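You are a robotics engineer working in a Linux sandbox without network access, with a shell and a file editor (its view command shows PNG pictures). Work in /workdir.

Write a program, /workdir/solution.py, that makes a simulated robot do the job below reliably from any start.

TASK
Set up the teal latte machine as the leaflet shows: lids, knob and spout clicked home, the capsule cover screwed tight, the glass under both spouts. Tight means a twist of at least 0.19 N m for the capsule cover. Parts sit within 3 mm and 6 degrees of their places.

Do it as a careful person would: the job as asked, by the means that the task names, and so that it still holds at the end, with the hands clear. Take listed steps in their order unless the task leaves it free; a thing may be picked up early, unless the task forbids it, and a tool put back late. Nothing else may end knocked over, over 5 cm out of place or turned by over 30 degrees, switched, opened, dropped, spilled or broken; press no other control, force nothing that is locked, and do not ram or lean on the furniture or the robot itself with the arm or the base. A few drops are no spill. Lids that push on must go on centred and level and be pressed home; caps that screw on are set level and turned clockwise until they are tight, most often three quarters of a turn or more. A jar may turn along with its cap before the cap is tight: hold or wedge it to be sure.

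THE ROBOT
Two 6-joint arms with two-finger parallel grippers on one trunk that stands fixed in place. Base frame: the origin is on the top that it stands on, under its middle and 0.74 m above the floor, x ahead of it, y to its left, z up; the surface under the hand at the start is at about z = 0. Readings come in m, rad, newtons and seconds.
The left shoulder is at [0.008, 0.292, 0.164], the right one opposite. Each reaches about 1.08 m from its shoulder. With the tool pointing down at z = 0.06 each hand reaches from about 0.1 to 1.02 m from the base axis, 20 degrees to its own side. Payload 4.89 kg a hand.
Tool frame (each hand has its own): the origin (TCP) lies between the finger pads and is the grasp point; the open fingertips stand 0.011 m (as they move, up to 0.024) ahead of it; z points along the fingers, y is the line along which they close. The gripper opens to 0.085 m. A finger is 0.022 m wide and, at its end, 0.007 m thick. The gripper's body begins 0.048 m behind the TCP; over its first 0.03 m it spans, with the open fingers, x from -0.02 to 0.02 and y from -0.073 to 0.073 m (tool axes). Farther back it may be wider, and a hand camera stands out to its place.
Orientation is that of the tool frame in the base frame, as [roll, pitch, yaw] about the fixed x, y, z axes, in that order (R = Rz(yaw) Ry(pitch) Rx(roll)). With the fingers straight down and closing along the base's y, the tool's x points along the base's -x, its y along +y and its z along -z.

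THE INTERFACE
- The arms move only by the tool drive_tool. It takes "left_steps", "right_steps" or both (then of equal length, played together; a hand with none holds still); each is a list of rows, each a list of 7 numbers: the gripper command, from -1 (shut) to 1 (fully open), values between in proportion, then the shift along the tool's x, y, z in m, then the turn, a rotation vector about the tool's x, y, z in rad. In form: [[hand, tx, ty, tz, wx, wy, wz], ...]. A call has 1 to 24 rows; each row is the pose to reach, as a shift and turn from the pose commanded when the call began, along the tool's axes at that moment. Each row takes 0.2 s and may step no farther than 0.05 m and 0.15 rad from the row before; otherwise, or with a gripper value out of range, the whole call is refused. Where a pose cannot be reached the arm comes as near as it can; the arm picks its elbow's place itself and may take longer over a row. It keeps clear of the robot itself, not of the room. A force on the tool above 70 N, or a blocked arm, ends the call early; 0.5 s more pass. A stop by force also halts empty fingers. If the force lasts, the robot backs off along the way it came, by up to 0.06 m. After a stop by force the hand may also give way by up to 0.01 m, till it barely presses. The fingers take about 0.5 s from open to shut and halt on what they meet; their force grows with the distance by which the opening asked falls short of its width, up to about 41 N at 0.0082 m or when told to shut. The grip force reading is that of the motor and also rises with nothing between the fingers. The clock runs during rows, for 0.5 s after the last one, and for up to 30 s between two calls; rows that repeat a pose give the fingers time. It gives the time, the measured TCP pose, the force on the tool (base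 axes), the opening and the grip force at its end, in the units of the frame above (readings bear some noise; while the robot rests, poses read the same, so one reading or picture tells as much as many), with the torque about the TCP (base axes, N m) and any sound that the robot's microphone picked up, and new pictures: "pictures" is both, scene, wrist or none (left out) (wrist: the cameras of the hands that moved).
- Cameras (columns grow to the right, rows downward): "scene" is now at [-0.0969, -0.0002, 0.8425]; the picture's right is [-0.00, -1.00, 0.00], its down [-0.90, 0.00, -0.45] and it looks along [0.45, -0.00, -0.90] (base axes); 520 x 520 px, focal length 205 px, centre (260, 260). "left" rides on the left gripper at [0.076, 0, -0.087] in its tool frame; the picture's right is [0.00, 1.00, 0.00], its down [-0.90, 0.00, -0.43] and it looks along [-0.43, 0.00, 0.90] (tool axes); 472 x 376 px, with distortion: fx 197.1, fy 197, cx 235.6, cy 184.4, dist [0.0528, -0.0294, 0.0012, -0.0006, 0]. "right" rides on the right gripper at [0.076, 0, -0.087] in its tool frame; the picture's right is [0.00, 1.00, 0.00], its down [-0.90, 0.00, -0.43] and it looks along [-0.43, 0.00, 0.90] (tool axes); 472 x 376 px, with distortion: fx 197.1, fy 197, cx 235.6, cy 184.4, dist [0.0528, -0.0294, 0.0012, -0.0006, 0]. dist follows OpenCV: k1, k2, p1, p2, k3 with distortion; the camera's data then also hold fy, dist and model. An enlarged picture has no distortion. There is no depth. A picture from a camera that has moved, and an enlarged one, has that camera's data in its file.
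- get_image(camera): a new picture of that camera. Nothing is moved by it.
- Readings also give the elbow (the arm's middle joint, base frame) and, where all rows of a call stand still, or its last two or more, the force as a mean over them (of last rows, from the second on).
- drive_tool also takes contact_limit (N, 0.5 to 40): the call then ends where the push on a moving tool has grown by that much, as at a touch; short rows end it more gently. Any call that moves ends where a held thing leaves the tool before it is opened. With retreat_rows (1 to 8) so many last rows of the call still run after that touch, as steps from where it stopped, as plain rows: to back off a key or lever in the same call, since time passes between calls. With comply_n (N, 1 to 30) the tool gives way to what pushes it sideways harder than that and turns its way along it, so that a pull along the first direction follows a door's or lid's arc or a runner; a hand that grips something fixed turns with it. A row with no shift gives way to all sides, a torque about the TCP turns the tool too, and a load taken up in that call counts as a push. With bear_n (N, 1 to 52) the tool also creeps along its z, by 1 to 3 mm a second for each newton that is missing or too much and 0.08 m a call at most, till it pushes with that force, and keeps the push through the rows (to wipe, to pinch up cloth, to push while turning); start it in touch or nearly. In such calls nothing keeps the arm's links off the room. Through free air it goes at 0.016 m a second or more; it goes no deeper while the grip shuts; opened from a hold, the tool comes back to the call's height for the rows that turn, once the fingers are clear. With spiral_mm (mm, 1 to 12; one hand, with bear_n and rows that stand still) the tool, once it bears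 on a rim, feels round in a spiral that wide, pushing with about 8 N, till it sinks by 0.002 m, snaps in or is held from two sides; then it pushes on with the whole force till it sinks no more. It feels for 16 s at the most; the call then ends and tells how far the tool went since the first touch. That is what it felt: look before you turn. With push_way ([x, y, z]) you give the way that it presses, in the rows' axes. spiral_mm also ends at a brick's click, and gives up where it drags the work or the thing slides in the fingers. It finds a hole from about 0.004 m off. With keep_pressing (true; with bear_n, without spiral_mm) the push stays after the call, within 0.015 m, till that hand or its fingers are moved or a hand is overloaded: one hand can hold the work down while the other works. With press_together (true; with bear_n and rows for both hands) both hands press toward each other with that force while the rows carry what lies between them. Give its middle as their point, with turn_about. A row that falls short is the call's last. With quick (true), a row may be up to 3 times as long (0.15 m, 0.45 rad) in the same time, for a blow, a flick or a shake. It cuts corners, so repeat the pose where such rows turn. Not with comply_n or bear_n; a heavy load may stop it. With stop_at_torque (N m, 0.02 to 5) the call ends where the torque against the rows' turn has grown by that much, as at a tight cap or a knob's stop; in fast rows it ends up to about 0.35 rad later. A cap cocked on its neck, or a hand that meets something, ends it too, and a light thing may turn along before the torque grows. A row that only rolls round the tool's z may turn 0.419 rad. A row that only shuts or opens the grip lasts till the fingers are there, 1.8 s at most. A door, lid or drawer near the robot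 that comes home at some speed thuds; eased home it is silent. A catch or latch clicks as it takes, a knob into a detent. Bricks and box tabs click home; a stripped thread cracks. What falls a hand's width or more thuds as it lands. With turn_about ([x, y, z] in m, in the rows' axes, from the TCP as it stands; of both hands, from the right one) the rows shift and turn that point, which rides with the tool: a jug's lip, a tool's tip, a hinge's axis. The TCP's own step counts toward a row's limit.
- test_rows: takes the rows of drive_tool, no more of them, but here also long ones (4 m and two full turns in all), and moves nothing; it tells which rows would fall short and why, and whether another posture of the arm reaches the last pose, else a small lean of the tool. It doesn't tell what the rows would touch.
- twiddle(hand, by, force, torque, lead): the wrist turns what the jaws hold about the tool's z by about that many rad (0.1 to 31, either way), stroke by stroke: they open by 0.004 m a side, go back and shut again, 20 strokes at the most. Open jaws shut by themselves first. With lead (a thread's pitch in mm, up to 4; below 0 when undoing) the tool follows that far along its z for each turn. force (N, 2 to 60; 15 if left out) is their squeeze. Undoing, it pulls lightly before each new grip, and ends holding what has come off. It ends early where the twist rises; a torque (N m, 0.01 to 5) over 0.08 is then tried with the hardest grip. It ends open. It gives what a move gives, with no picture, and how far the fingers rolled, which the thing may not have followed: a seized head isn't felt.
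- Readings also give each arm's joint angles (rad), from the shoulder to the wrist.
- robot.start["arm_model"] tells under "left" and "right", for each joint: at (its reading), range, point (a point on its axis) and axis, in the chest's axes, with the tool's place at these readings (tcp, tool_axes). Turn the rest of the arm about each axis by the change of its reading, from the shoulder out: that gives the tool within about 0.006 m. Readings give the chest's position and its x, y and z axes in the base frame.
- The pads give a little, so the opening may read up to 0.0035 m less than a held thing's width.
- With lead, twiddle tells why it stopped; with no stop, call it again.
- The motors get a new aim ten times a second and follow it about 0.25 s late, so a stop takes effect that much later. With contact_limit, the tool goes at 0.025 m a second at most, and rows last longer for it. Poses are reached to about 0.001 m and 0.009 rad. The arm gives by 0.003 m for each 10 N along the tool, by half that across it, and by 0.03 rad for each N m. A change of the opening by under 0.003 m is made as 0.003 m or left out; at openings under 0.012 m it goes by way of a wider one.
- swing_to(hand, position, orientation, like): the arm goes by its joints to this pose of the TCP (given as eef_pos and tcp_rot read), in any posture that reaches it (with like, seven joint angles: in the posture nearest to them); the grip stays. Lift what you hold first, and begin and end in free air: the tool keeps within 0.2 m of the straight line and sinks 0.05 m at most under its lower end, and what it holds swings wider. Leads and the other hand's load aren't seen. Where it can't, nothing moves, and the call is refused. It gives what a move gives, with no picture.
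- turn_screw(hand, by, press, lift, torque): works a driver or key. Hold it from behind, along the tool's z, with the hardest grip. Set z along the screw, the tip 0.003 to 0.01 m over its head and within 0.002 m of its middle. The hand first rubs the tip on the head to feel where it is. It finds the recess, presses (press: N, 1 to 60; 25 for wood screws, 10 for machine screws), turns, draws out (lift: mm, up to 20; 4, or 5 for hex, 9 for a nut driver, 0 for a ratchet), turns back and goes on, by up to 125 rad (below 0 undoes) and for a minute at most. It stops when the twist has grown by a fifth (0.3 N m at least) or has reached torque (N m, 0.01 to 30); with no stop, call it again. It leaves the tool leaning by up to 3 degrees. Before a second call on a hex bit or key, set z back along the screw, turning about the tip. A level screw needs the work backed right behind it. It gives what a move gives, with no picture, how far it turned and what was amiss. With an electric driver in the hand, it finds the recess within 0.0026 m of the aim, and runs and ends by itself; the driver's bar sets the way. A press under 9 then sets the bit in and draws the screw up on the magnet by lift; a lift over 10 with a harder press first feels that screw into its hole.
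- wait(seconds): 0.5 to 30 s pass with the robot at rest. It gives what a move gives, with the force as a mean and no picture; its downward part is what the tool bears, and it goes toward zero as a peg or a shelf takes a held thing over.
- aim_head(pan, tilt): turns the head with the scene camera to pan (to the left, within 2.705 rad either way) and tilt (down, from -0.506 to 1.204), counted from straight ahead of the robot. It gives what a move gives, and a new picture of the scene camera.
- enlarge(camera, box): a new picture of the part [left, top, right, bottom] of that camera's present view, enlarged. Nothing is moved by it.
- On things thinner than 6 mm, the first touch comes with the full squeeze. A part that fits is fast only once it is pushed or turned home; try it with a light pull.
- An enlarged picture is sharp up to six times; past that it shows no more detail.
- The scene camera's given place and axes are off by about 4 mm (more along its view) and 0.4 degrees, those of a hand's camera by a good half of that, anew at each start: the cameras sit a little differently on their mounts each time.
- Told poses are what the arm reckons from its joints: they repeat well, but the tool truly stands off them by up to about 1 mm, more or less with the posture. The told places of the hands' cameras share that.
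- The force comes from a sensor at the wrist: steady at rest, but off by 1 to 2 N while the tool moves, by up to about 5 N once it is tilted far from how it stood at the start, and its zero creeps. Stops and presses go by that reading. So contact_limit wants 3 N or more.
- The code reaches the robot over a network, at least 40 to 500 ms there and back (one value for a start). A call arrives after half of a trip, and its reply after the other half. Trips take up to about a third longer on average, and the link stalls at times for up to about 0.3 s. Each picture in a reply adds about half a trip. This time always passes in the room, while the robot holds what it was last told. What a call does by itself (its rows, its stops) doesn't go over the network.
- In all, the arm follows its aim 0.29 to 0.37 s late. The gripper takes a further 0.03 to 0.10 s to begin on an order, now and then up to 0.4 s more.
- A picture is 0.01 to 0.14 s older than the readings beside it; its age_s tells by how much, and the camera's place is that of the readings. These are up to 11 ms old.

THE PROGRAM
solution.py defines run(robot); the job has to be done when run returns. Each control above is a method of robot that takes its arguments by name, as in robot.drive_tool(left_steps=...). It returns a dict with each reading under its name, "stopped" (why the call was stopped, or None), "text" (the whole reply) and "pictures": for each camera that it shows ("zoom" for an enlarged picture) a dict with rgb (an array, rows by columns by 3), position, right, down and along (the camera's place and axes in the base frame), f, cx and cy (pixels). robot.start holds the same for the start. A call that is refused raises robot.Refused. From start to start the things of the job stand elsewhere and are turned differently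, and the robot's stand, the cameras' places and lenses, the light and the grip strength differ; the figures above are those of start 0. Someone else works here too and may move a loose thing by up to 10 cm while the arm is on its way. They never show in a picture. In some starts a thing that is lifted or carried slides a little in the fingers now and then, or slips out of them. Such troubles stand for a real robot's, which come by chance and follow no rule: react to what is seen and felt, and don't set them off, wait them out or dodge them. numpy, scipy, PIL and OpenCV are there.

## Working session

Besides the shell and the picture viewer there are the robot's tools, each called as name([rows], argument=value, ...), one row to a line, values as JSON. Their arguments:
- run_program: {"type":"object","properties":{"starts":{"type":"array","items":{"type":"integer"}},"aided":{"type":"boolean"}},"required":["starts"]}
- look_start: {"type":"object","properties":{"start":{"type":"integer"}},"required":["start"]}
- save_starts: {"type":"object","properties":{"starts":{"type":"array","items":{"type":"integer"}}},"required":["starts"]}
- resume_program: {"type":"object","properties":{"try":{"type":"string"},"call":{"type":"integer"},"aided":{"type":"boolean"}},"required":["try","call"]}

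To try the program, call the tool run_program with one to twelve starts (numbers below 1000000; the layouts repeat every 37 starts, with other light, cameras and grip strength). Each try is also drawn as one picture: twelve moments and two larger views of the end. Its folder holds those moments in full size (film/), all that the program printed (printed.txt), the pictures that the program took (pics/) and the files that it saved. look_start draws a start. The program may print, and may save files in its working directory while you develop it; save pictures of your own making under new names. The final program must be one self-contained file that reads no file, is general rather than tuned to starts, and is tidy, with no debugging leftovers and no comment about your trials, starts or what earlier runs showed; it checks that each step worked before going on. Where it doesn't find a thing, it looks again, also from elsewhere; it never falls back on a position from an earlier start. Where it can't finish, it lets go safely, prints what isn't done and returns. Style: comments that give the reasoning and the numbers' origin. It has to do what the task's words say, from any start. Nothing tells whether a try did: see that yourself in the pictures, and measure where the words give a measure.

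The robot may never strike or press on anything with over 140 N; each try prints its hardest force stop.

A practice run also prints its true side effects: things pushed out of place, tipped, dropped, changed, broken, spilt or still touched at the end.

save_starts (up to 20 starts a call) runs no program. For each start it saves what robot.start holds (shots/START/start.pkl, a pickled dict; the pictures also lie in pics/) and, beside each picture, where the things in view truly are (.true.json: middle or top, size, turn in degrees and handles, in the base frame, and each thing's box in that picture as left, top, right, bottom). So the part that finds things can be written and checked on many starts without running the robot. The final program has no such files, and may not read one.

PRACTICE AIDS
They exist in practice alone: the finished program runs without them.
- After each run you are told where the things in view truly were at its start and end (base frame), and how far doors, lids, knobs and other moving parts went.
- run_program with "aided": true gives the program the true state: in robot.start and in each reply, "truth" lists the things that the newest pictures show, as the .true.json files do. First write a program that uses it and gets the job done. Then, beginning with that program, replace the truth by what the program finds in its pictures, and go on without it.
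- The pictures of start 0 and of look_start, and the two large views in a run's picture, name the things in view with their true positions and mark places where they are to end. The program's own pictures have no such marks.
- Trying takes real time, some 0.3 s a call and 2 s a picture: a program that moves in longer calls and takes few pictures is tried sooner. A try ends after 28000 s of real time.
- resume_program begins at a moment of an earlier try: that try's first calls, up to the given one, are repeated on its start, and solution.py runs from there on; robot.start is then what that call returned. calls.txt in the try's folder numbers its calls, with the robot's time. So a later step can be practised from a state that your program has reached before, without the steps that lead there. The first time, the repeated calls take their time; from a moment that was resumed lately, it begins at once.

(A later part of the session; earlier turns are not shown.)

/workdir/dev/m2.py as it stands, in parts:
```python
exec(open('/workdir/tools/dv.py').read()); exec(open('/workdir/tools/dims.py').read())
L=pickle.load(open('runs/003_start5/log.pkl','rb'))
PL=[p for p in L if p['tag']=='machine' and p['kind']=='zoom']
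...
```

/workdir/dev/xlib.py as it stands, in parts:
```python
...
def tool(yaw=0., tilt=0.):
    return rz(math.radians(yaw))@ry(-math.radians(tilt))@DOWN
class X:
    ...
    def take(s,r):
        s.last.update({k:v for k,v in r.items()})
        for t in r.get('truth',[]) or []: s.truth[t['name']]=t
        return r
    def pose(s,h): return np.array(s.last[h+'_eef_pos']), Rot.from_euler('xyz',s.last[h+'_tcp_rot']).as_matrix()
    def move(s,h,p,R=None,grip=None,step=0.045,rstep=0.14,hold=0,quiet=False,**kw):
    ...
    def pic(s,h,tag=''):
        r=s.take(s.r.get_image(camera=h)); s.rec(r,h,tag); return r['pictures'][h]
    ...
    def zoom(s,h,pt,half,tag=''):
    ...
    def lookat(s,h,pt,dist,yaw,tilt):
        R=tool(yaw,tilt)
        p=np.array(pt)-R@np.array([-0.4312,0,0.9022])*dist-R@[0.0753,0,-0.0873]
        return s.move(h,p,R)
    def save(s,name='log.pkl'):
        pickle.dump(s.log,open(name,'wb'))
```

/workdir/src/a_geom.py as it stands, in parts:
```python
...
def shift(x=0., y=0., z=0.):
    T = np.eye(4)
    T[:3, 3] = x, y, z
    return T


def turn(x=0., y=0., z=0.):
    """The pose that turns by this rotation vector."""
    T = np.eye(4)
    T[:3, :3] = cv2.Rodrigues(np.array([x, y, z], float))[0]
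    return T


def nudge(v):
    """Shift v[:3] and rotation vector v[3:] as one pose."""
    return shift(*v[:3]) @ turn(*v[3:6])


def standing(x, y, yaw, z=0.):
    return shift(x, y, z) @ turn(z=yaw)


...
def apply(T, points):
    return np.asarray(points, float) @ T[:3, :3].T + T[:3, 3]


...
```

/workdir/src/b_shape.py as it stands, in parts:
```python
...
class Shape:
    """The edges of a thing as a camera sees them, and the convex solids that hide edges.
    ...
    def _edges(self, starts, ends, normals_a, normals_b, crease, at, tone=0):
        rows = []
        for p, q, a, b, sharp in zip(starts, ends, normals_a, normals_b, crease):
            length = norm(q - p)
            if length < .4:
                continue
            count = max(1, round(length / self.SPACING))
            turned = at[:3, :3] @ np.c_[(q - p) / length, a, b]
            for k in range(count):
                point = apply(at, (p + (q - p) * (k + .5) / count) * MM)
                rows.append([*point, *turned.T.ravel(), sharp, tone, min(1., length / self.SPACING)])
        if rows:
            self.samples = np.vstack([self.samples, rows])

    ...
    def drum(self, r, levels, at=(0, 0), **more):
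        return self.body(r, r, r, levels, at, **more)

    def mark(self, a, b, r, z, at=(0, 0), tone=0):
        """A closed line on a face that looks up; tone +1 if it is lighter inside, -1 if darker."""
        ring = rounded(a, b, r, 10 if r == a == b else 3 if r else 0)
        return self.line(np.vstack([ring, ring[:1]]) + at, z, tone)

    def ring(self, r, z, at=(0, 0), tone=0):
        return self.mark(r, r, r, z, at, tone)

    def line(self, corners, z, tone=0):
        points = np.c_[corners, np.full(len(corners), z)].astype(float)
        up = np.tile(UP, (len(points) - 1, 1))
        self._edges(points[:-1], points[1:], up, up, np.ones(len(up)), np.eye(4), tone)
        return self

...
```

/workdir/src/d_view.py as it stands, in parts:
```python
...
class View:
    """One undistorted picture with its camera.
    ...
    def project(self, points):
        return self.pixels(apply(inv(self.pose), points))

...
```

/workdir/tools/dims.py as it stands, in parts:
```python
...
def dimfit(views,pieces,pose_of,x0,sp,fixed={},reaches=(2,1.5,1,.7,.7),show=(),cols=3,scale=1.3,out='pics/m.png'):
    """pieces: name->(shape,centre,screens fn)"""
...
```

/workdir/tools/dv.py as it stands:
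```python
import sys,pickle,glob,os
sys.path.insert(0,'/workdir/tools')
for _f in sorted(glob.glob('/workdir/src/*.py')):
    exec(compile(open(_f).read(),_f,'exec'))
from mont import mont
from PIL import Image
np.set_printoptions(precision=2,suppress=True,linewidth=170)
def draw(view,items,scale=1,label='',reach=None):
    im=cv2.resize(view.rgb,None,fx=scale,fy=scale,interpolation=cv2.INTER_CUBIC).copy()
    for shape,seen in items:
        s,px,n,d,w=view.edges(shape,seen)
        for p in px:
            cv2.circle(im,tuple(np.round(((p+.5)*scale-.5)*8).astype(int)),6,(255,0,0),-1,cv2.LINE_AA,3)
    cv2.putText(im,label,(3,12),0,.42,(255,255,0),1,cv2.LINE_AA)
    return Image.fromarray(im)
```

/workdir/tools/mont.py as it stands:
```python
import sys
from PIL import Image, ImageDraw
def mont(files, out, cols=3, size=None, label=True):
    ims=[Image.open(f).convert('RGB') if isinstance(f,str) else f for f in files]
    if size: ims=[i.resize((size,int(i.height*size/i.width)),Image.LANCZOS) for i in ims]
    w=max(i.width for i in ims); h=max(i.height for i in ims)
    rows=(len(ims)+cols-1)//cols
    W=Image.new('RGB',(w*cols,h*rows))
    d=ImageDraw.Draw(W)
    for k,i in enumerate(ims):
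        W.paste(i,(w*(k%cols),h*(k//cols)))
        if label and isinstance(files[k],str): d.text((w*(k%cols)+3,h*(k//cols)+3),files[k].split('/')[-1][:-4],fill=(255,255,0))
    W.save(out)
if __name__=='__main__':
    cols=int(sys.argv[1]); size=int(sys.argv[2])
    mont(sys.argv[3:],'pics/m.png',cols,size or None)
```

View /workdir/pics/m.png

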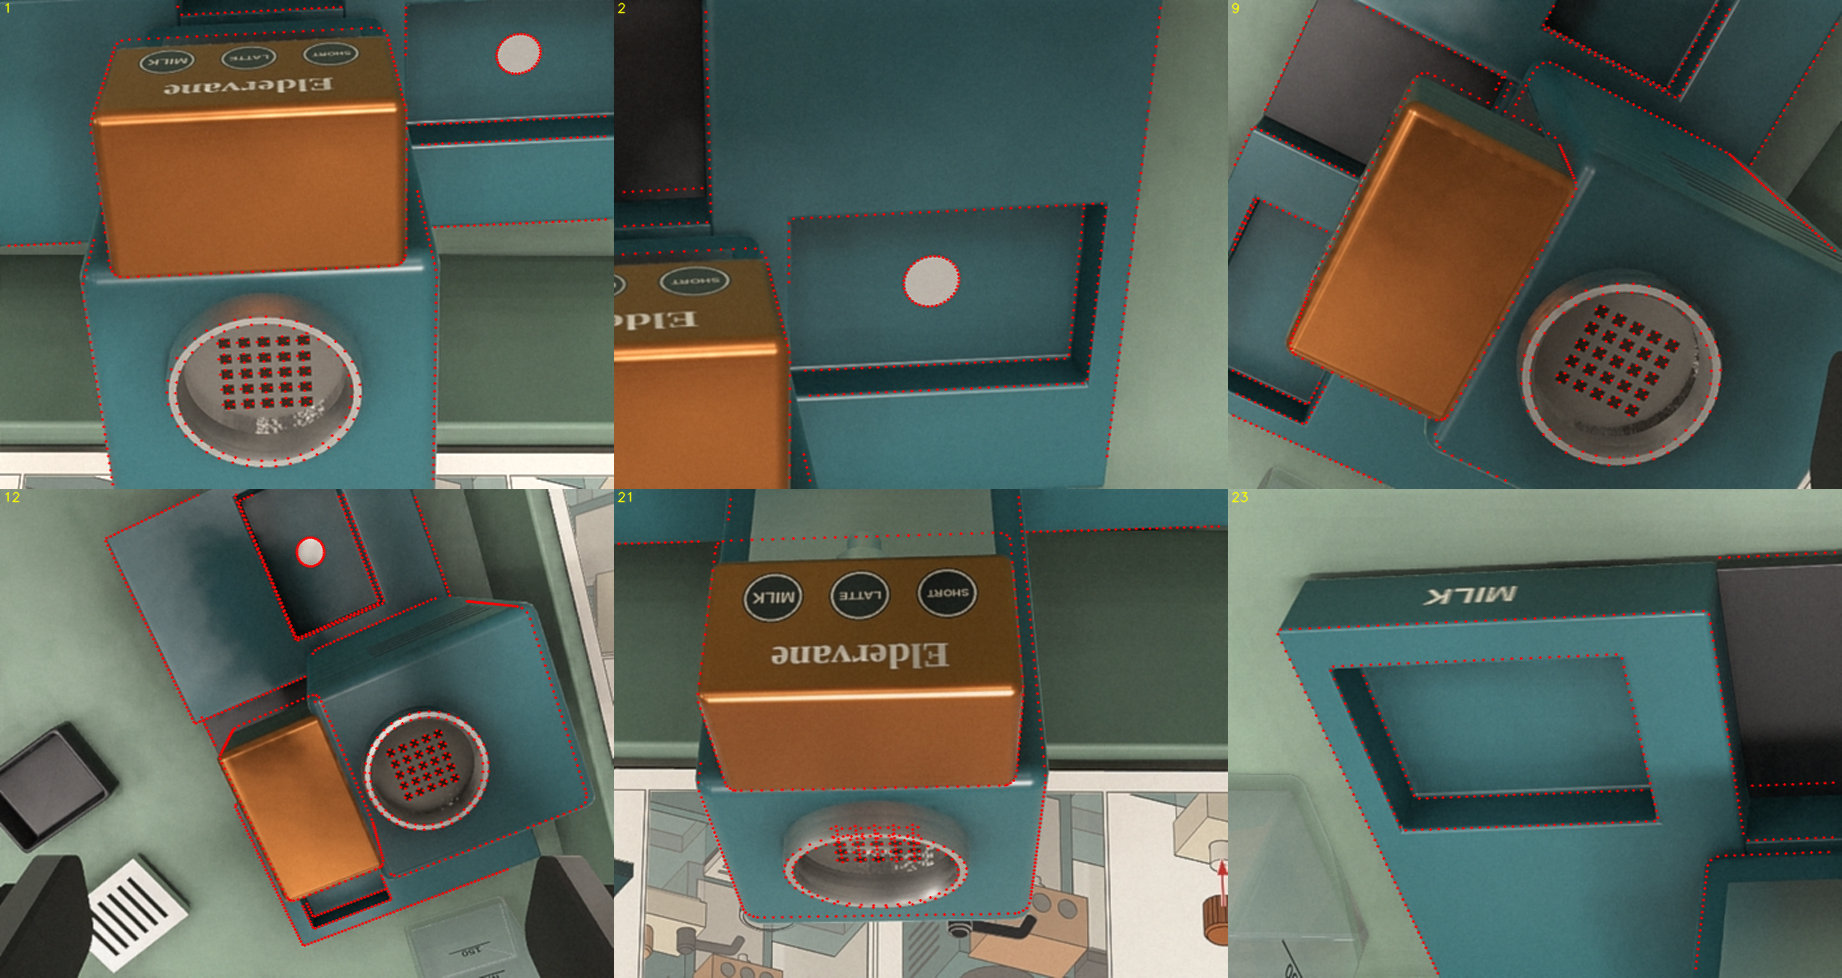

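```bash
cd /workdir
cat > dev/m3.py <<'EOF'
exec(open('/workdir/tools/dv.py').read()); exec(open('/workdir/tools/dims.py').read())
L=pickle.load(open('runs/004_start5/log.pkl','rb'))
ml=np.array([-.22e-3,-.6e-3,2.2e-3,-.18*DEG,-.12*DEG,-.2*DEG]); mr=np.zeros(6)
def run(name,P,fixed,idx,show=(0,1),z0=0,dx=0):
    ps=[L[i] for i in idx]; t=ps[0]['truth'][name]
    V=[View(p,ml if p['cam']=='left' else mr) for p in ps]
    M=standing(*t['centre'][:2],t['yaw']*DEG,z0)@shift(dx)
    def pose_of(x,j,world): return M if world else inv(V[j].pose)@M@nudge(x[:6])
    print(name)
    x0=np.zeros(6); sp=[.002]*3+[.002,.002,.02]
    x0,q,e=fit([(V[j],s,lambda x,j=j:pose_of(x,j,False)) for j in range(len(V)) for s,c,_ in P.values()],x0,sp,(4,3,2))
    x,q,ims=dimfit(V,P,pose_of,x0,sp,fixed,show=show,out=None,scale=1.05); print(x[:3]*1e3,x[3:]/DEG,q); return ims
ims=[]
ims+=run('small drip tray',{'out':(Shape().body(28,37,4,[(0,1.2),(1.2,0),(23,0),(24,1)],sharp_above=100),(0,0,24),[]),'in':(Shape().mark(25,34,2,24),(0,0,24),[])},{'out':'xyab','in':'z'},(0,1),(1,))
sl=Shape()
for k in range(6): sl.mark(20,2,0,14,(0,(k-2.5)*9.5),-1)
ims+=run('drip grid',{'out':(Shape().box(28,37,6,14),(0,0,14),[]),'slots':(sl,(0,0,14),[])},{'out':'xyab','slots':'z'},(6,7),(1,))
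ims+=run('tall water tank',{'out':(Shape(True).mark(42.5,27,4,140,tone=1),(0,0,140),[]),'in':(Shape(True).mark(40,24.5,2,140,tone=-1),(0,0,140),[]),'body':(Shape(True).body(42.5,27,4,[(0,0),(140,0)],sharp_above=100),(0,0,0),[]),'floor':(Shape(True).mark(40,24.5,2,3),(0,0,3),[])},{'out':'xyab','in':'z','body':'xyab','floor':'z'},(12,13),(1,))
ims+=run('water tank lid',{'out':(Shape().body(43,27.5,2,[(6,1),(7,0),(11,0),(12,1)],sharp_above=100),(0,0,12),[]),'h':(Shape().body(22,6,2.5,[(12,0),(24.5,0),(26,1.5)],sharp_above=100),(0,0,26),[])},{'out':'xyab','h':'z'},(18,19),(1,))
ims+=run('capsule cover',{'out':(Shape().drum(27.3,[(0,0),(32,0),(34,2)],sharp_above=100),(0,0,12),[Shape().box(22,5,34,46,edges=False)]),'top':(Shape().ring(25.3,34),(0,0,34),[Shape().box(22,5,34,46,edges=False)]),'h':(Shape().body(22,5,2,[(34,0),(45,0),(46,1)],sharp_above=100),(0,0,46),[])},{'out':'xy','top':'z','h':'z'},(24,25),(1,))
ims+=run('short milk container',{'out':(Shape(True).mark(37.5,27,4,95,tone=1),(0,0,95),[]),'in':(Shape(True).mark(35,24.5,2,95,tone=-1),(0,0,95),[]),'body':(Shape(True).body(37.5,27,4,[(0,0),(95,0)],sharp_above=100),(0,0,0),[]),'floor':(Shape(True).mark(35,24.5,2,3),(0,0,3),[])},{'out':'xyab','in':'z','body':'xyab','floor':'z'},(30,31),(1,))
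ims+=run('frothing lid',{'out':(Shape().box(38,27.5,6,30),(0,0,30),[]),'so':(Shape().ring(8.3,30,(-27,-13),-1),(-27,-13,30),[]),'si':(Shape().ring(6,30,(-27,-13),1),(-27,-13,30),[]),'sh':(Shape().ring(4.8,30,(-27,-13),-1),(-27,-13,30),[]),'to':(Shape().ring(8.3,30,(15,4),-1),(15,4,30),[]),'ti':(Shape().ring(6,30,(15,4),1),(15,4,30),[]),'th':(Shape().ring(4.8,30,(15,4),-1),(15,4,30),[])},{'out':'xyab','so':'z','si':'z','sh':'z','to':'z','ti':'z','th':'z'},(36,37),(1,))
ims+=run('suction tube',{'head':(Shape().drum(8,[(111,0),(125,0)]),(0,0,125),[]),'hole':(Shape().ring(2,125,tone=-1),(0,0,125),[]),'stem':(Shape().drum(4,[(30,0),(111,0)],sharp_above=100),(0,0,0),[Shape().drum(8,[(111,0),(125,0)],edges=False)])},{'head':'xyz','hole':'z','stem':'z'},(42,43),(1,),z0=.006)
ims+=run('froth knob',{'out':(Shape().drum(13.9,[(0,0),(20,0),(22,2)],sharp_above=100),(0,0,12),[]),'top':(Shape().ring(12,22),(0,0,22),[])},{'out':'xyab','top':'z'},(54,55),(1,))
body=Shape().drum(15,[(1,0),(23.5,3),(26,5)],sharp_above=100)
ims+=run('purple coffee capsule',{'fl':(Shape().drum(18.5,[(0,0),(1,0)],sharp_above=100),(0,0,1),[body]),'body':(body,(0,0,1),[]),'top':(Shape().ring(10,26),(0,0,26),[])},{'fl':'xyab','top':'z','body':'z'},(60,61),(1,))
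ims+=run('drying block',{'hi':(Shape().mark(37.5,20,0,36,(25,0)),(25,0,36),[]),'lo':(Shape().line([(-12.5,20),(-62.5,20),(-62.5,-20),(-12.5,-20)],27),(-37,0,27),[]),'hole':(Shape().ring(5,36,(47,0),-1),(47,0,36),[]),'hub':(Shape().ring(6.5,54,(-2,0)),(-2,0,54),[])},{'hi':'b','hole':'z'},(42,43,48,49),(1,3))
mont(ims,'pics/m.png',4)
EOF
time python3 dev/m3.py
```

```text
small drip tray
out        [ 0.   -0.   24.06] half [28. 37.] err [0.   0.   0.74] met 0.75
in         [-0.54  0.98 24.  ] half [25.31 34.09] err [0.11 0.37 0.  ] met 0.81
[ 0.56 -1.84  0.27] [-0.02 -0.02 -0.29] 0.814913246300193
drip grid
out        [-0.   -0.   14.19] half [28. 37.] err [0.   0.   0.58] met 0.91
slots      [ 0.06  0.14 14.  ] half [19.36 25.67] err [0.13 0.28 0.  ] met 0.80
[-0.4   0.83 -0.93] [-0.   -0.02 -0.09] 0.899876040110958
tall water tank
out        [ -0.     0.   139.22] half [42.5 27. ] err [0.   0.   0.75] met 0.74
in         [  0.48   0.07 140.  ] half [39.84 24.37] err [0.36 0.1  0.  ] met 0.70
body       [ 0.   -0.   -0.82] half [42.5 27. ] err [0.   0.   0.75] met 0.74
floor      [0.13 0.62 3.  ] half [40.85 24.02] err [0.25 0.28 0.  ] met 0.41
[-0.03 -0.26 -0.26] [0.21 0.03 0.21] 0.6999342771862417
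water tank lid
out        [ 0.    0.   11.63] half [43.  27.5] err [0.   0.   1.14] met 0.84
h          [-0.01 -0.02 26.  ] half [21.57  6.24] err [0.58 0.12 0.  ] met 0.82
[-1.06  0.19  0.43] [ 0.04 -0.02 -0.36] 0.8929628075891342
capsule cover
out        [-0.    0.   11.69] half [27.41 27.59] err [0.   0.   1.19] met 0.86
top        [-0.15  0.01 34.  ] half [25.48 25.17] err [0.57 0.15 0.  ] met 0.64
h          [-0.08 -0.05 46.  ] half [21.17  5.19] err [0.59 0.14 0.  ] met 0.89
[-0.78 -1.05 -1.3 ] [ 0.01 -0.05 -0.21] 0.8337750472616231
short milk container
out        [ 0.    0.   95.06] half [37.5 27. ] err [0.   0.   0.89] met 0.67
in         [-0.4   0.27 95.  ] half [35.37 24.44] err [0.49 0.11 0.  ] met 0.65
body       [-0.   -0.   -0.19] half [37.5 27. ] err [0.   0.   0.91] met 0.67
floor      [-0.11  0.09  3.  ] half [34.71 24.36] err [0.29 0.2  0.  ] met 0.46
[-1.2   2.46  1.71] [-0.07 -0.05 -0.45] 0.6844665689971428
frothing lid
out        [ 0.   0.  28.8] half [38.  27.5] err [0.   0.   0.67] met 0.92
so         [-26.29 -12.96  30.  ] half [8.3  8.32] err [0.27 0.18 0.  ] met 0.98
si         [-26.31 -12.97  30.  ] half [6.02 6.02] err [0.29 0.2  0.  ] met 0.97
sh         [-26.45 -12.98  30.  ] half [4.85 4.87] err [0.31 0.25 0.  ] met 0.94
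to         [13.65  3.99 30.  ] half [8.3  8.34] err [0.41 0.17 0.  ] met 0.98
ti         [13.54  3.97 30.  ] half [6.09 6.04] err [0.43 0.2  0.  ] met 0.97
th         [13.31  3.91 30.  ] half [4.83 4.84] err [0.44 0.25 0.  ] met 0.95
[-2.31  2.57  3.78] [-0.02  0.02 -0.12] 0.9658068541094501
suction tube
head       [ -0.  -0. 125.] half [8.08 8.  ] err [0. 0. 0.] met 0.83Traceback (most recent call last):
  File "/workdir/dev/m3.py", line 23, in <module>
    ims+=run('suction tube',{'head':(Shape().drum(8,[(111,0),(125,0)]),(0,0,125),[]),'hole':(Shape().ring(2,125,tone=-1),(0,0,125),[]),'stem':(Shape().drum(4,[(30,0),(111,0)],sharp_above=100),(0,0,0),[Shape().drum(8,[(111,0),(125,0)],edges=False)])},{'head':'xyz','hole':'z','stem':'z'},(42,43),(1,),z0=.006)
         ~~~^^^^^^^^^^^^^^^^^^^^^^^^^^^^^^^^^^^^^^^^^^^^^^^^^^^^^^^^^^^^^^^^^^^^^^^^^^^^^^^^^^^^^^^^^^^^^^^^^^^^^^^^^^^^^^^^^^^^^^^^^^^^^^^^^^^^^^^^^^^^^^^^^^^^^^^^^^^^^^^^^^^^^^^^^^^^^^^^^^^^^^^^^^^^^^^^^^^^^^^^^^^^^^^^^^^^^^^^^^^^^^^^^^^^^^^^^^^^^^^^^^^^^^^^^^^^^^^^^^^^^^^^^^^^^^^^^^^^^^^^^^^^^^^^^^^^^^^^
  File "/workdir/dev/m3.py", line 12, in run
    x,q,ims=dimfit(V,P,pose_of,x0,sp,fixed,show=show,out=None,scale=1.05); print(x[:3]*1e3,x[3:]/DEG,q); return ims
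            ~~~~~~^^^^^^^^^^^^^^^^^^^^^^^^^^^^^^^^^^^^^^^^^^^^^^^^^^^^^^^
  File "<string>", line 17, in dimfit
    return _methods._ptp(a, axis=axis, out=out, **kwargs)
           ~~~~~~~~~~~~~^^^^^^^^^^^^^^^^^^^^^^^^^^^^^^^^^
    umr_maximum(a, axis, None, out, keepdims),
    ~~~~~~~~~~~^^^^^^^^^^^^^^^^^^^^^^^^^^^^^^
ValueError: zero-size array to reduction operation maximum which has no identity

real	0m1.349s
user	0m1.638s
sys	0m0.120s
```

View /workdir/pics/m.png

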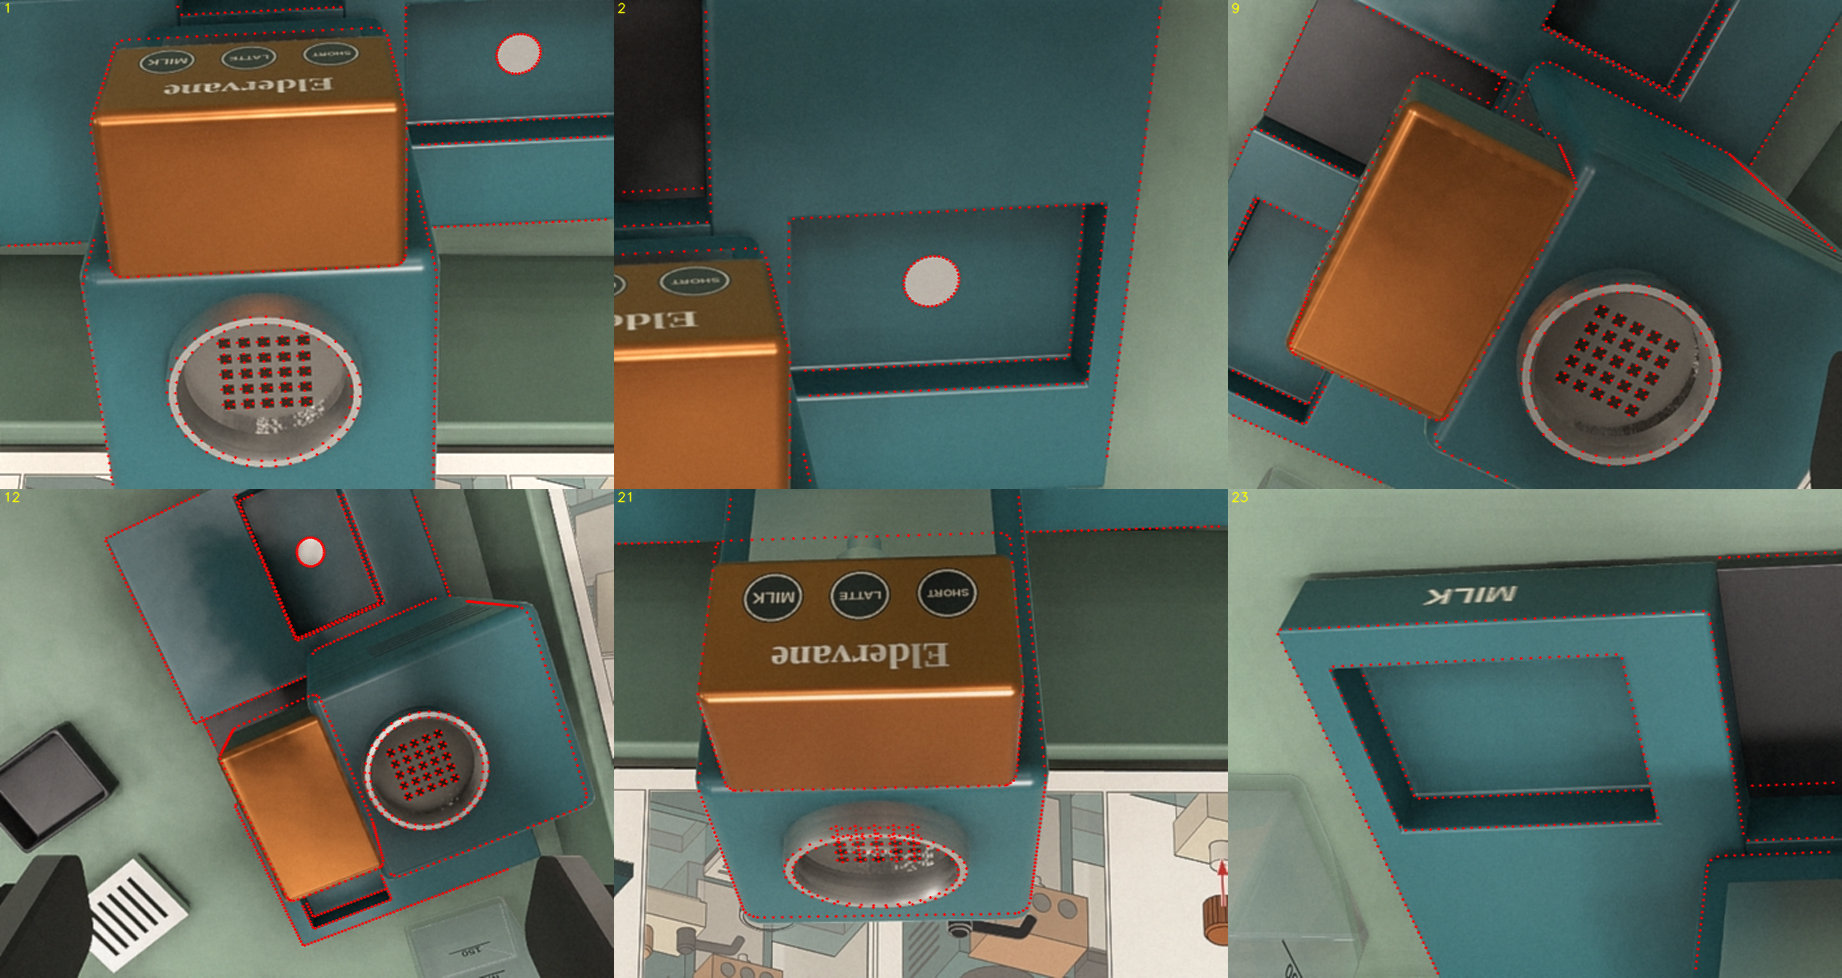

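```bash
cd /workdir; sed -i 's/if length < .4:/if length < .2:/' src/b_shape.py; sed -i "s/'out':'xyab'/'out':'xyzab'/g; s/'body':'xyab'/'body':'xyzab'/g; s/'out':'xy'/'out':'xyz'/; s/'fl':'xyab'/'fl':'xyzab'/; s/sp=\[.002\]\*3/sp=[.003]*3/" dev/m3.py; sed -i "s/mr=np.zeros(6)/mr=np.array([-2.4e-3,0,0,0,0,0])*0/" dev/m3.py; python3 dev/m3.py 2>&1 | cut -c1-150
```

```text
small drip tray
out        [ 0. -0. 24.] half [28. 37.] err [0. 0. 0.] met 0.75
in         [-0.54  1.01 24.  ] half [25.3  34.09] err [0.11 0.17 0.  ] met 0.81
[ 0.56 -1.85  0.31] [-0.02 -0.02 -0.29] 0.8156335509669709
drip grid
out        [-0. -0. 14.] half [28. 37.] err [0. 0. 0.] met 0.91
slots      [ 0.06  0.05 14.  ] half [19.34 25.63] err [0.13 0.09 0.  ] met 0.80
[-0.4   0.84 -0.78] [-0.   -0.02 -0.1 ] 0.9002569495670439
tall water tank
out        [ -0.   0. 140.] half [42.5 27. ] err [0. 0. 0.] met 0.74
in         [  0.14   0.07 140.  ] half [40.   24.49] err [0.14 0.1  0.  ] met 0.68
body       [ 0. -0. -0.] half [42.5 27. ] err [0. 0. 0.] met 0.74
floor      [-0.07  0.62  3.  ] half [40.95 24.08] err [0.17 0.28 0.  ] met 0.41
[-0.02 -0.26 -1.01] [0.21 0.03 0.22] 0.6948336534280515
water tank lid
out        [ 0.  0. 12.] half [43.  27.5] err [0. 0. 0.] met 0.84
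h          [-0.13 -0.03 26.  ] half [21.57  6.25] err [0.25 0.12 0.  ] met 0.81
[-1.06  0.19  0.21] [ 0.03 -0.02 -0.36] 0.8950260612403546
capsule cover
out        [ 0.  0. 12.] half [27.44 27.61] err [0. 0. 0.] met 0.86
top        [-0.38  0.   34.  ] half [25.67 25.25] err [0.2  0.15 0.  ] met 0.65
h          [-0.23 -0.05 46.  ] half [21.25  5.2 ] err [0.26 0.14 0.  ] met 0.90
[-0.87 -1.04 -1.8 ] [ 0.01 -0.05 -0.21] 0.8359481751347417
short milk container
out        [ 0.  0. 95.] half [37.5 27. ] err [0. 0. 0.] met 0.67
in         [-0.43  0.27 95.  ] half [35.35 24.43] err [0.17 0.11 0.  ] met 0.65
body       [-0. -0. -0.] half [37.5 27. ] err [0. 0. 0.] met 0.67
floor      [-0.1   0.07  3.  ] half [34.7  24.36] err [0.17 0.2  0.  ] met 0.46
[-1.23  2.47  1.78] [-0.07 -0.04 -0.43] 0.683242703733257
frothing lid
out        [-0.  0. 30.] half [38.  27.5] err [0. 0. 0.] met 0.92
so         [-25.99 -13.02  30.  ] half [8.32 8.38] err [0.2  0.18 0.  ] met 0.93
si         [-25.98 -13.04  30.  ] half [6.   6.04] err [0.23 0.21 0.  ] met 0.92
sh         [-26.14 -13.13  30.  ] half [4.82 4.85] err [0.26 0.28 0.  ] met 0.86
to         [14.29  4.03 30.  ] half [8.25 8.38] err [0.22 0.19 0.  ] met 0.91
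ti         [14.17  4.01 30.  ] half [6.04 6.06] err [0.25 0.22 0.  ] met 0.89
th         [14.    3.95 30.  ] half [4.81 4.85] err [0.27 0.27 0.  ] met 0.90
[-2.32  2.57  2.68] [-0.02  0.02 -0.12] 0.9519558153333043
suction tube
head       [ -0.  -0. 125.] half [8.04 7.97] err [0. 0. 0.] met 0.83
hole       [  0.09  -0.02 125.  ] half [1.98 1.98] err [0.49 0.46 0.  ] met 0.77
stem       [0.93 0.24 0.  ] half [3.98 4.1 ] err [0.51 0.24 0.  ] met 0.67
[-4.31  2.11  3.58] [ 0.05 -0.04  0.04] 0.8353445071216118
froth knob
out        [ 0. -0. 12.] half [13.9 13.9] err [0. 0. 0.] met 0.84
top        [-0.03  0.02 22.  ] half [11.99 11.95] err [0.21 0.21 0.  ] met 0.86
[-3.19 -0.66  3.25] [-0.    0.   -0.01] 0.8879271227061185
purple coffee capsule
fl         [0. 0. 1.] half [18.5 18.5] err [0. 0. 0.] met 0.92
body       [ 0.04 -0.65  1.  ] half [14.8  14.44] err [0.24 0.22 0.  ] met 0.78
top        [-0.26 -0.68 26.  ] half [10.31 10.24] err [0.26 0.26 0.  ] met 0.87
[-3.11 -0.34  2.89] [ 0.03 -0.02 -0.02] 0.8890358454163184
drying block
hi         [26.08 -0.13 35.66] half [37.75 20.  ] err [1.06 0.96 1.35] met 0.48
lo         [-36.45  -0.37  26.72] half [24.16 19.9 ] err [1.33 0.97 1.82] met 0.52
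hole       [46.51  0.96 36.  ] half [4.97 4.98] err [1.37 1.08 0.  ] met 0.09
hub        [-3.49 -0.35 54.69] half [6.54 6.47] err [1.07 0.98 1.38] met 0.55
[-1.13  2.32  0.05] [-0.02 -0.02  0.06] 0.5472591794111032
```

View /workdir/pics/m.png

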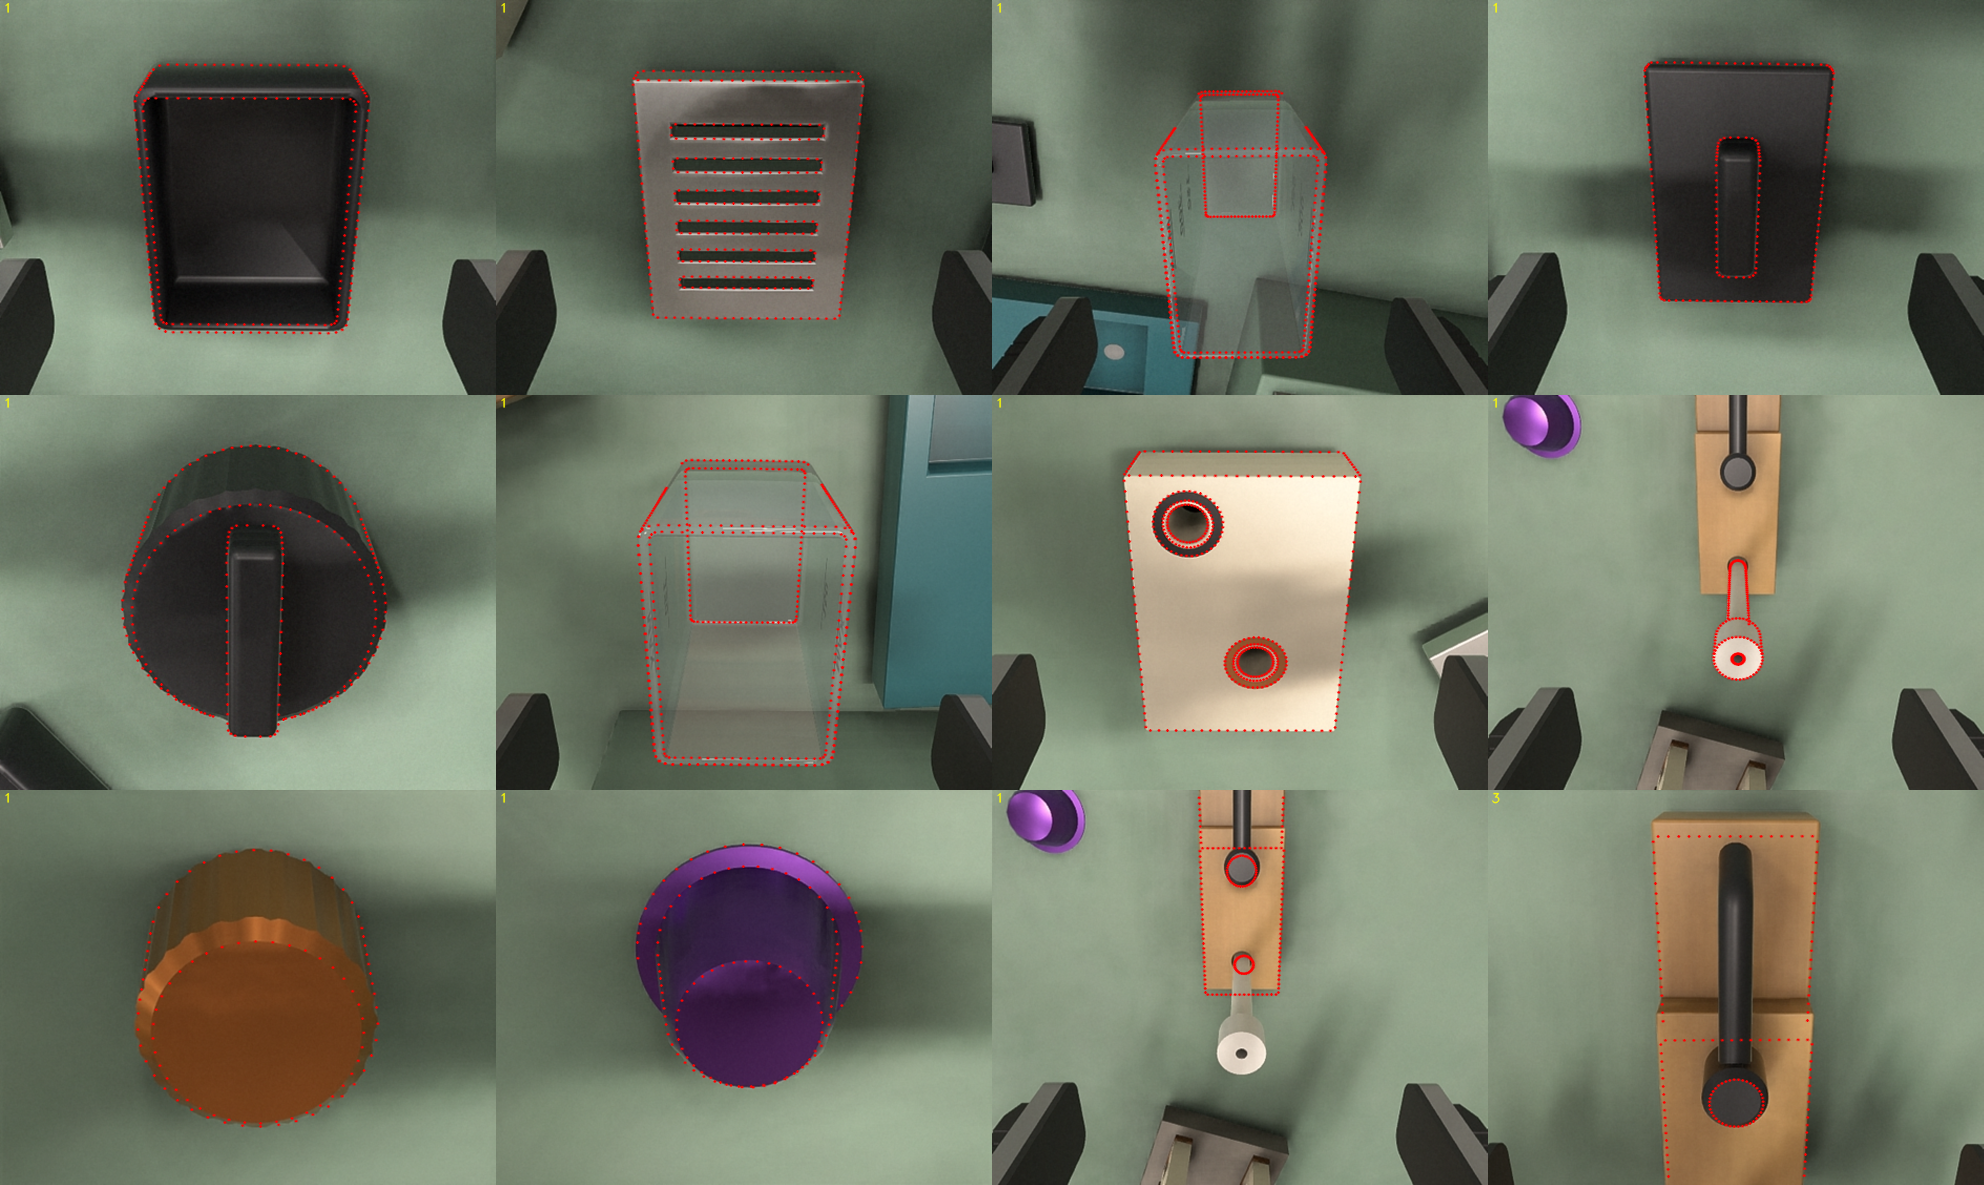

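```bash
cd /workdir
cat > dev/m4.py <<'EOF'
exec(open('/workdir/tools/dv.py').read()); exec(open('/workdir/tools/dims.py').read())
L=pickle.load(open('runs/003_start5/log.pkl','rb'))
G=[p for p in L if p['tag']=='gripper' and p['kind']=='zoom']
DOWN=np.diag([-1.,1,-1,1])
ims=[]
for p,T,ax in ((G[0],shift(.2995,.0802,.3011)@DOWN,0),(G[1],shift(.3002,.1201,.2992)@turn(z=90*DEG)@DOWN,1),(G[2],shift(.3004,.12,.3)@turn(z=90*DEG)@DOWN,1)):
    v=View(p,np.zeros(6)); a,z=np.meshgrid(np.arange(-110,110,1/2.8),np.arange(-190,35,1/2.8))
    P=np.zeros(a.shape+(3,)); P[...,ax]=a*MM; P[...,2]=z*MM
    px=v.project(apply(T,P)).astype(np.float32); im=cv2.remap(v.rgb,px,None,cv2.INTER_CUBIC)
    im=(255*(im/255.)**.6).astype(np.uint8)
    for k in range(-100,101,20): x=int((k+110)*2.8); cv2.line(im,(x,0),(x,im.shape[0]),(255,0,0),1); cv2.putText(im,str(k),(x+1,10),0,.35,(0,0,255))
    for k in range(-180,31,20): y=int((k+190)*2.8); cv2.line(im,(0,y),(im.shape[1],y),(255,0,0),1); cv2.putText(im,str(k),(1,y-2),0,.35,(0,0,255))
    ims.append(Image.fromarray(im))
mont(ims,'pics/m.png',3)
EOF
python3 dev/m4.py
```

```text
(no output)
```

View /workdir/pics/m.png

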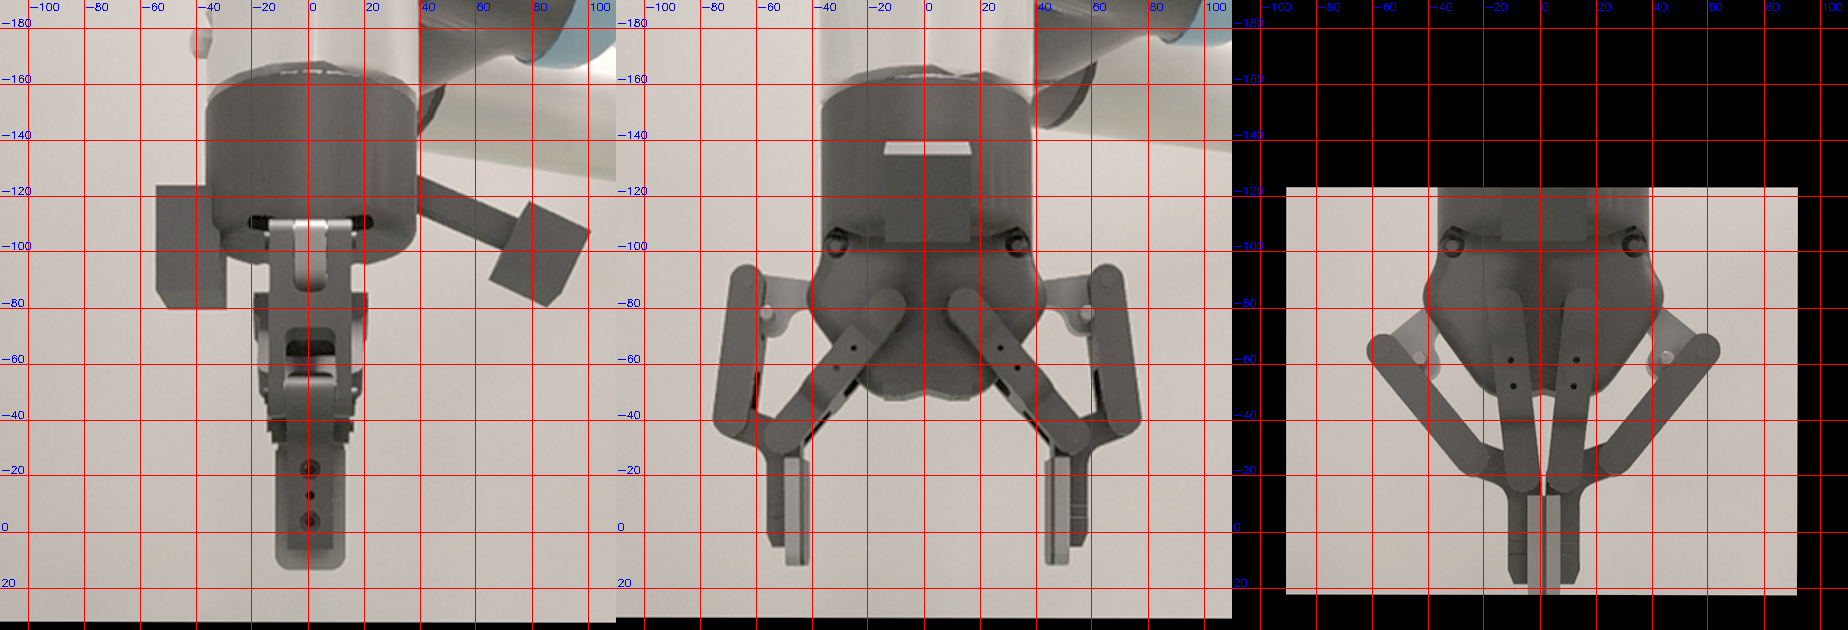

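```bash
cd /workdir
cat > dev/e3.py <<'EOF'
def tip(w): return 0.0245-0.0572*(1-math.sqrt(1-((w/2-0.005)/0.0572)**2))
def G(w): return float(np.clip(w/0.0425-1,-1,1))
def run(robot):
    x=X(robot); x.scene=robot.start['pictures']['scene']
    x.extra=lambda r:[l for l in r['text'].split('\n') if not l.startswith(('left','right','time','chest','head pan'))]
    T=dict(x.truth)
    x.move('left',[0.33,0.3,0.38],tool(0)); x.move('right',[0.33,-0.3,0.35],tool(0))
    # repeatability: steps from the commanded pose
    p0,R0=x.pose('right'); tot=np.zeros(3)
    for d in ([0,0,0],[0,0,0],[.0003,0,0],[.0003,0,0],[.0003,0,0],[.001,0,0],[-.001,0,0],[0,0,.002],[0,0,.002],[0,0,.02],[0,0,0],[0,0,-.02],[0,.02,0],[0,0,0],[0,-.0005,0],[0,-.0005,0]):
        x.take(robot.drive_tool(right_steps=[[1,*d,0,0,0]])); tot+=d
        p,R=x.pose('right'); print('REP',d,np.round((R0.T@(p-p0)-tot)*1e3,2),np.round(np.degrees(Rot.from_matrix(R0.T@R).as_rotvec()),2),x.last['time'])
    # leaflet
    x.lookat('right',[0.55,-0.06,0.145],0.25,0,28)
    x.zoom('right',[0.555,-0.085,0.14],0.045,'leaf'); x.zoom('right',[0.555,-0.003,0.14],0.045,'leaf')
    x.move('right',[0.33,-0.3,0.35],tool(0))
    # mast from the side, then from the front
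    x.move('right',[0.2,-0.2,0.33],tool(120,50)); x.pic('right','mast'); x.zoom('right',[0,0,0.13],0.16,'mast')
    x.move('right',[0.28,-0.12,0.33],tool(160,50)); x.pic('right','mast'); x.zoom('right',[0,0,0.13],0.16,'mast')
    x.move('right',[0.33,-0.3,0.35],tool(0))
    M=np.array(T['teal latte machine']['centre'])
    x.lookat('right',[M[0]-0.03,M[1],0.12],0.27,50,50); x.zoom('right',[M[0]-0.03,M[1],0.11],0.1,'front')
    x.lookat('right',[M[0]-0.03,M[1],0.14],0.27,85,64); x.zoom('right',[M[0]-0.03,M[1],0.13],0.07,'front')
    x.move('right',[0.33,-0.3,0.35],tool(0))
    n='latte glass'; h='left'; o='right'; sg=1; w=.055; tz=.058; yaw=0
    t=T[n]; c=np.array(t['centre']); top=.076; half=.058
    x.move(h,[c[0],c[1],0.3],tool(yaw)); x.move(h,[c[0],c[1],top+0.1],tool(yaw))
    x.zoom(h,t['centre'],half,n+':top')
    x.move(h,[c[0],c[1],top+0.04],tool(yaw)); x.zoom(h,t['centre'],half,n+':top')
    z=tz+tip(w)
    x.move(h,[c[0],c[1],z],tool(yaw)); x.move(h,[c[0],c[1],z],tool(yaw),grip=G(w-0.004),hold=3)
    x.move(h,[c[0],c[1],0.36],tool(yaw))
    S=np.array([0.28,sg*0.08,0.36]); off=np.array([0,0,z-t['centre'][2]])
    x.move(h,S,tool(0)); x.lookat(o,S-off,0.22,sg*90,64.5); x.zoom(o,S-off,half,n+':side0')
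    x.move(h,S,tool(90)); x.zoom(o,S-off,half,n+':side90')
    x.save()
EOF
cat dev/xlib.py dev/e3.py > solution.py
```

```text
(no output)
```

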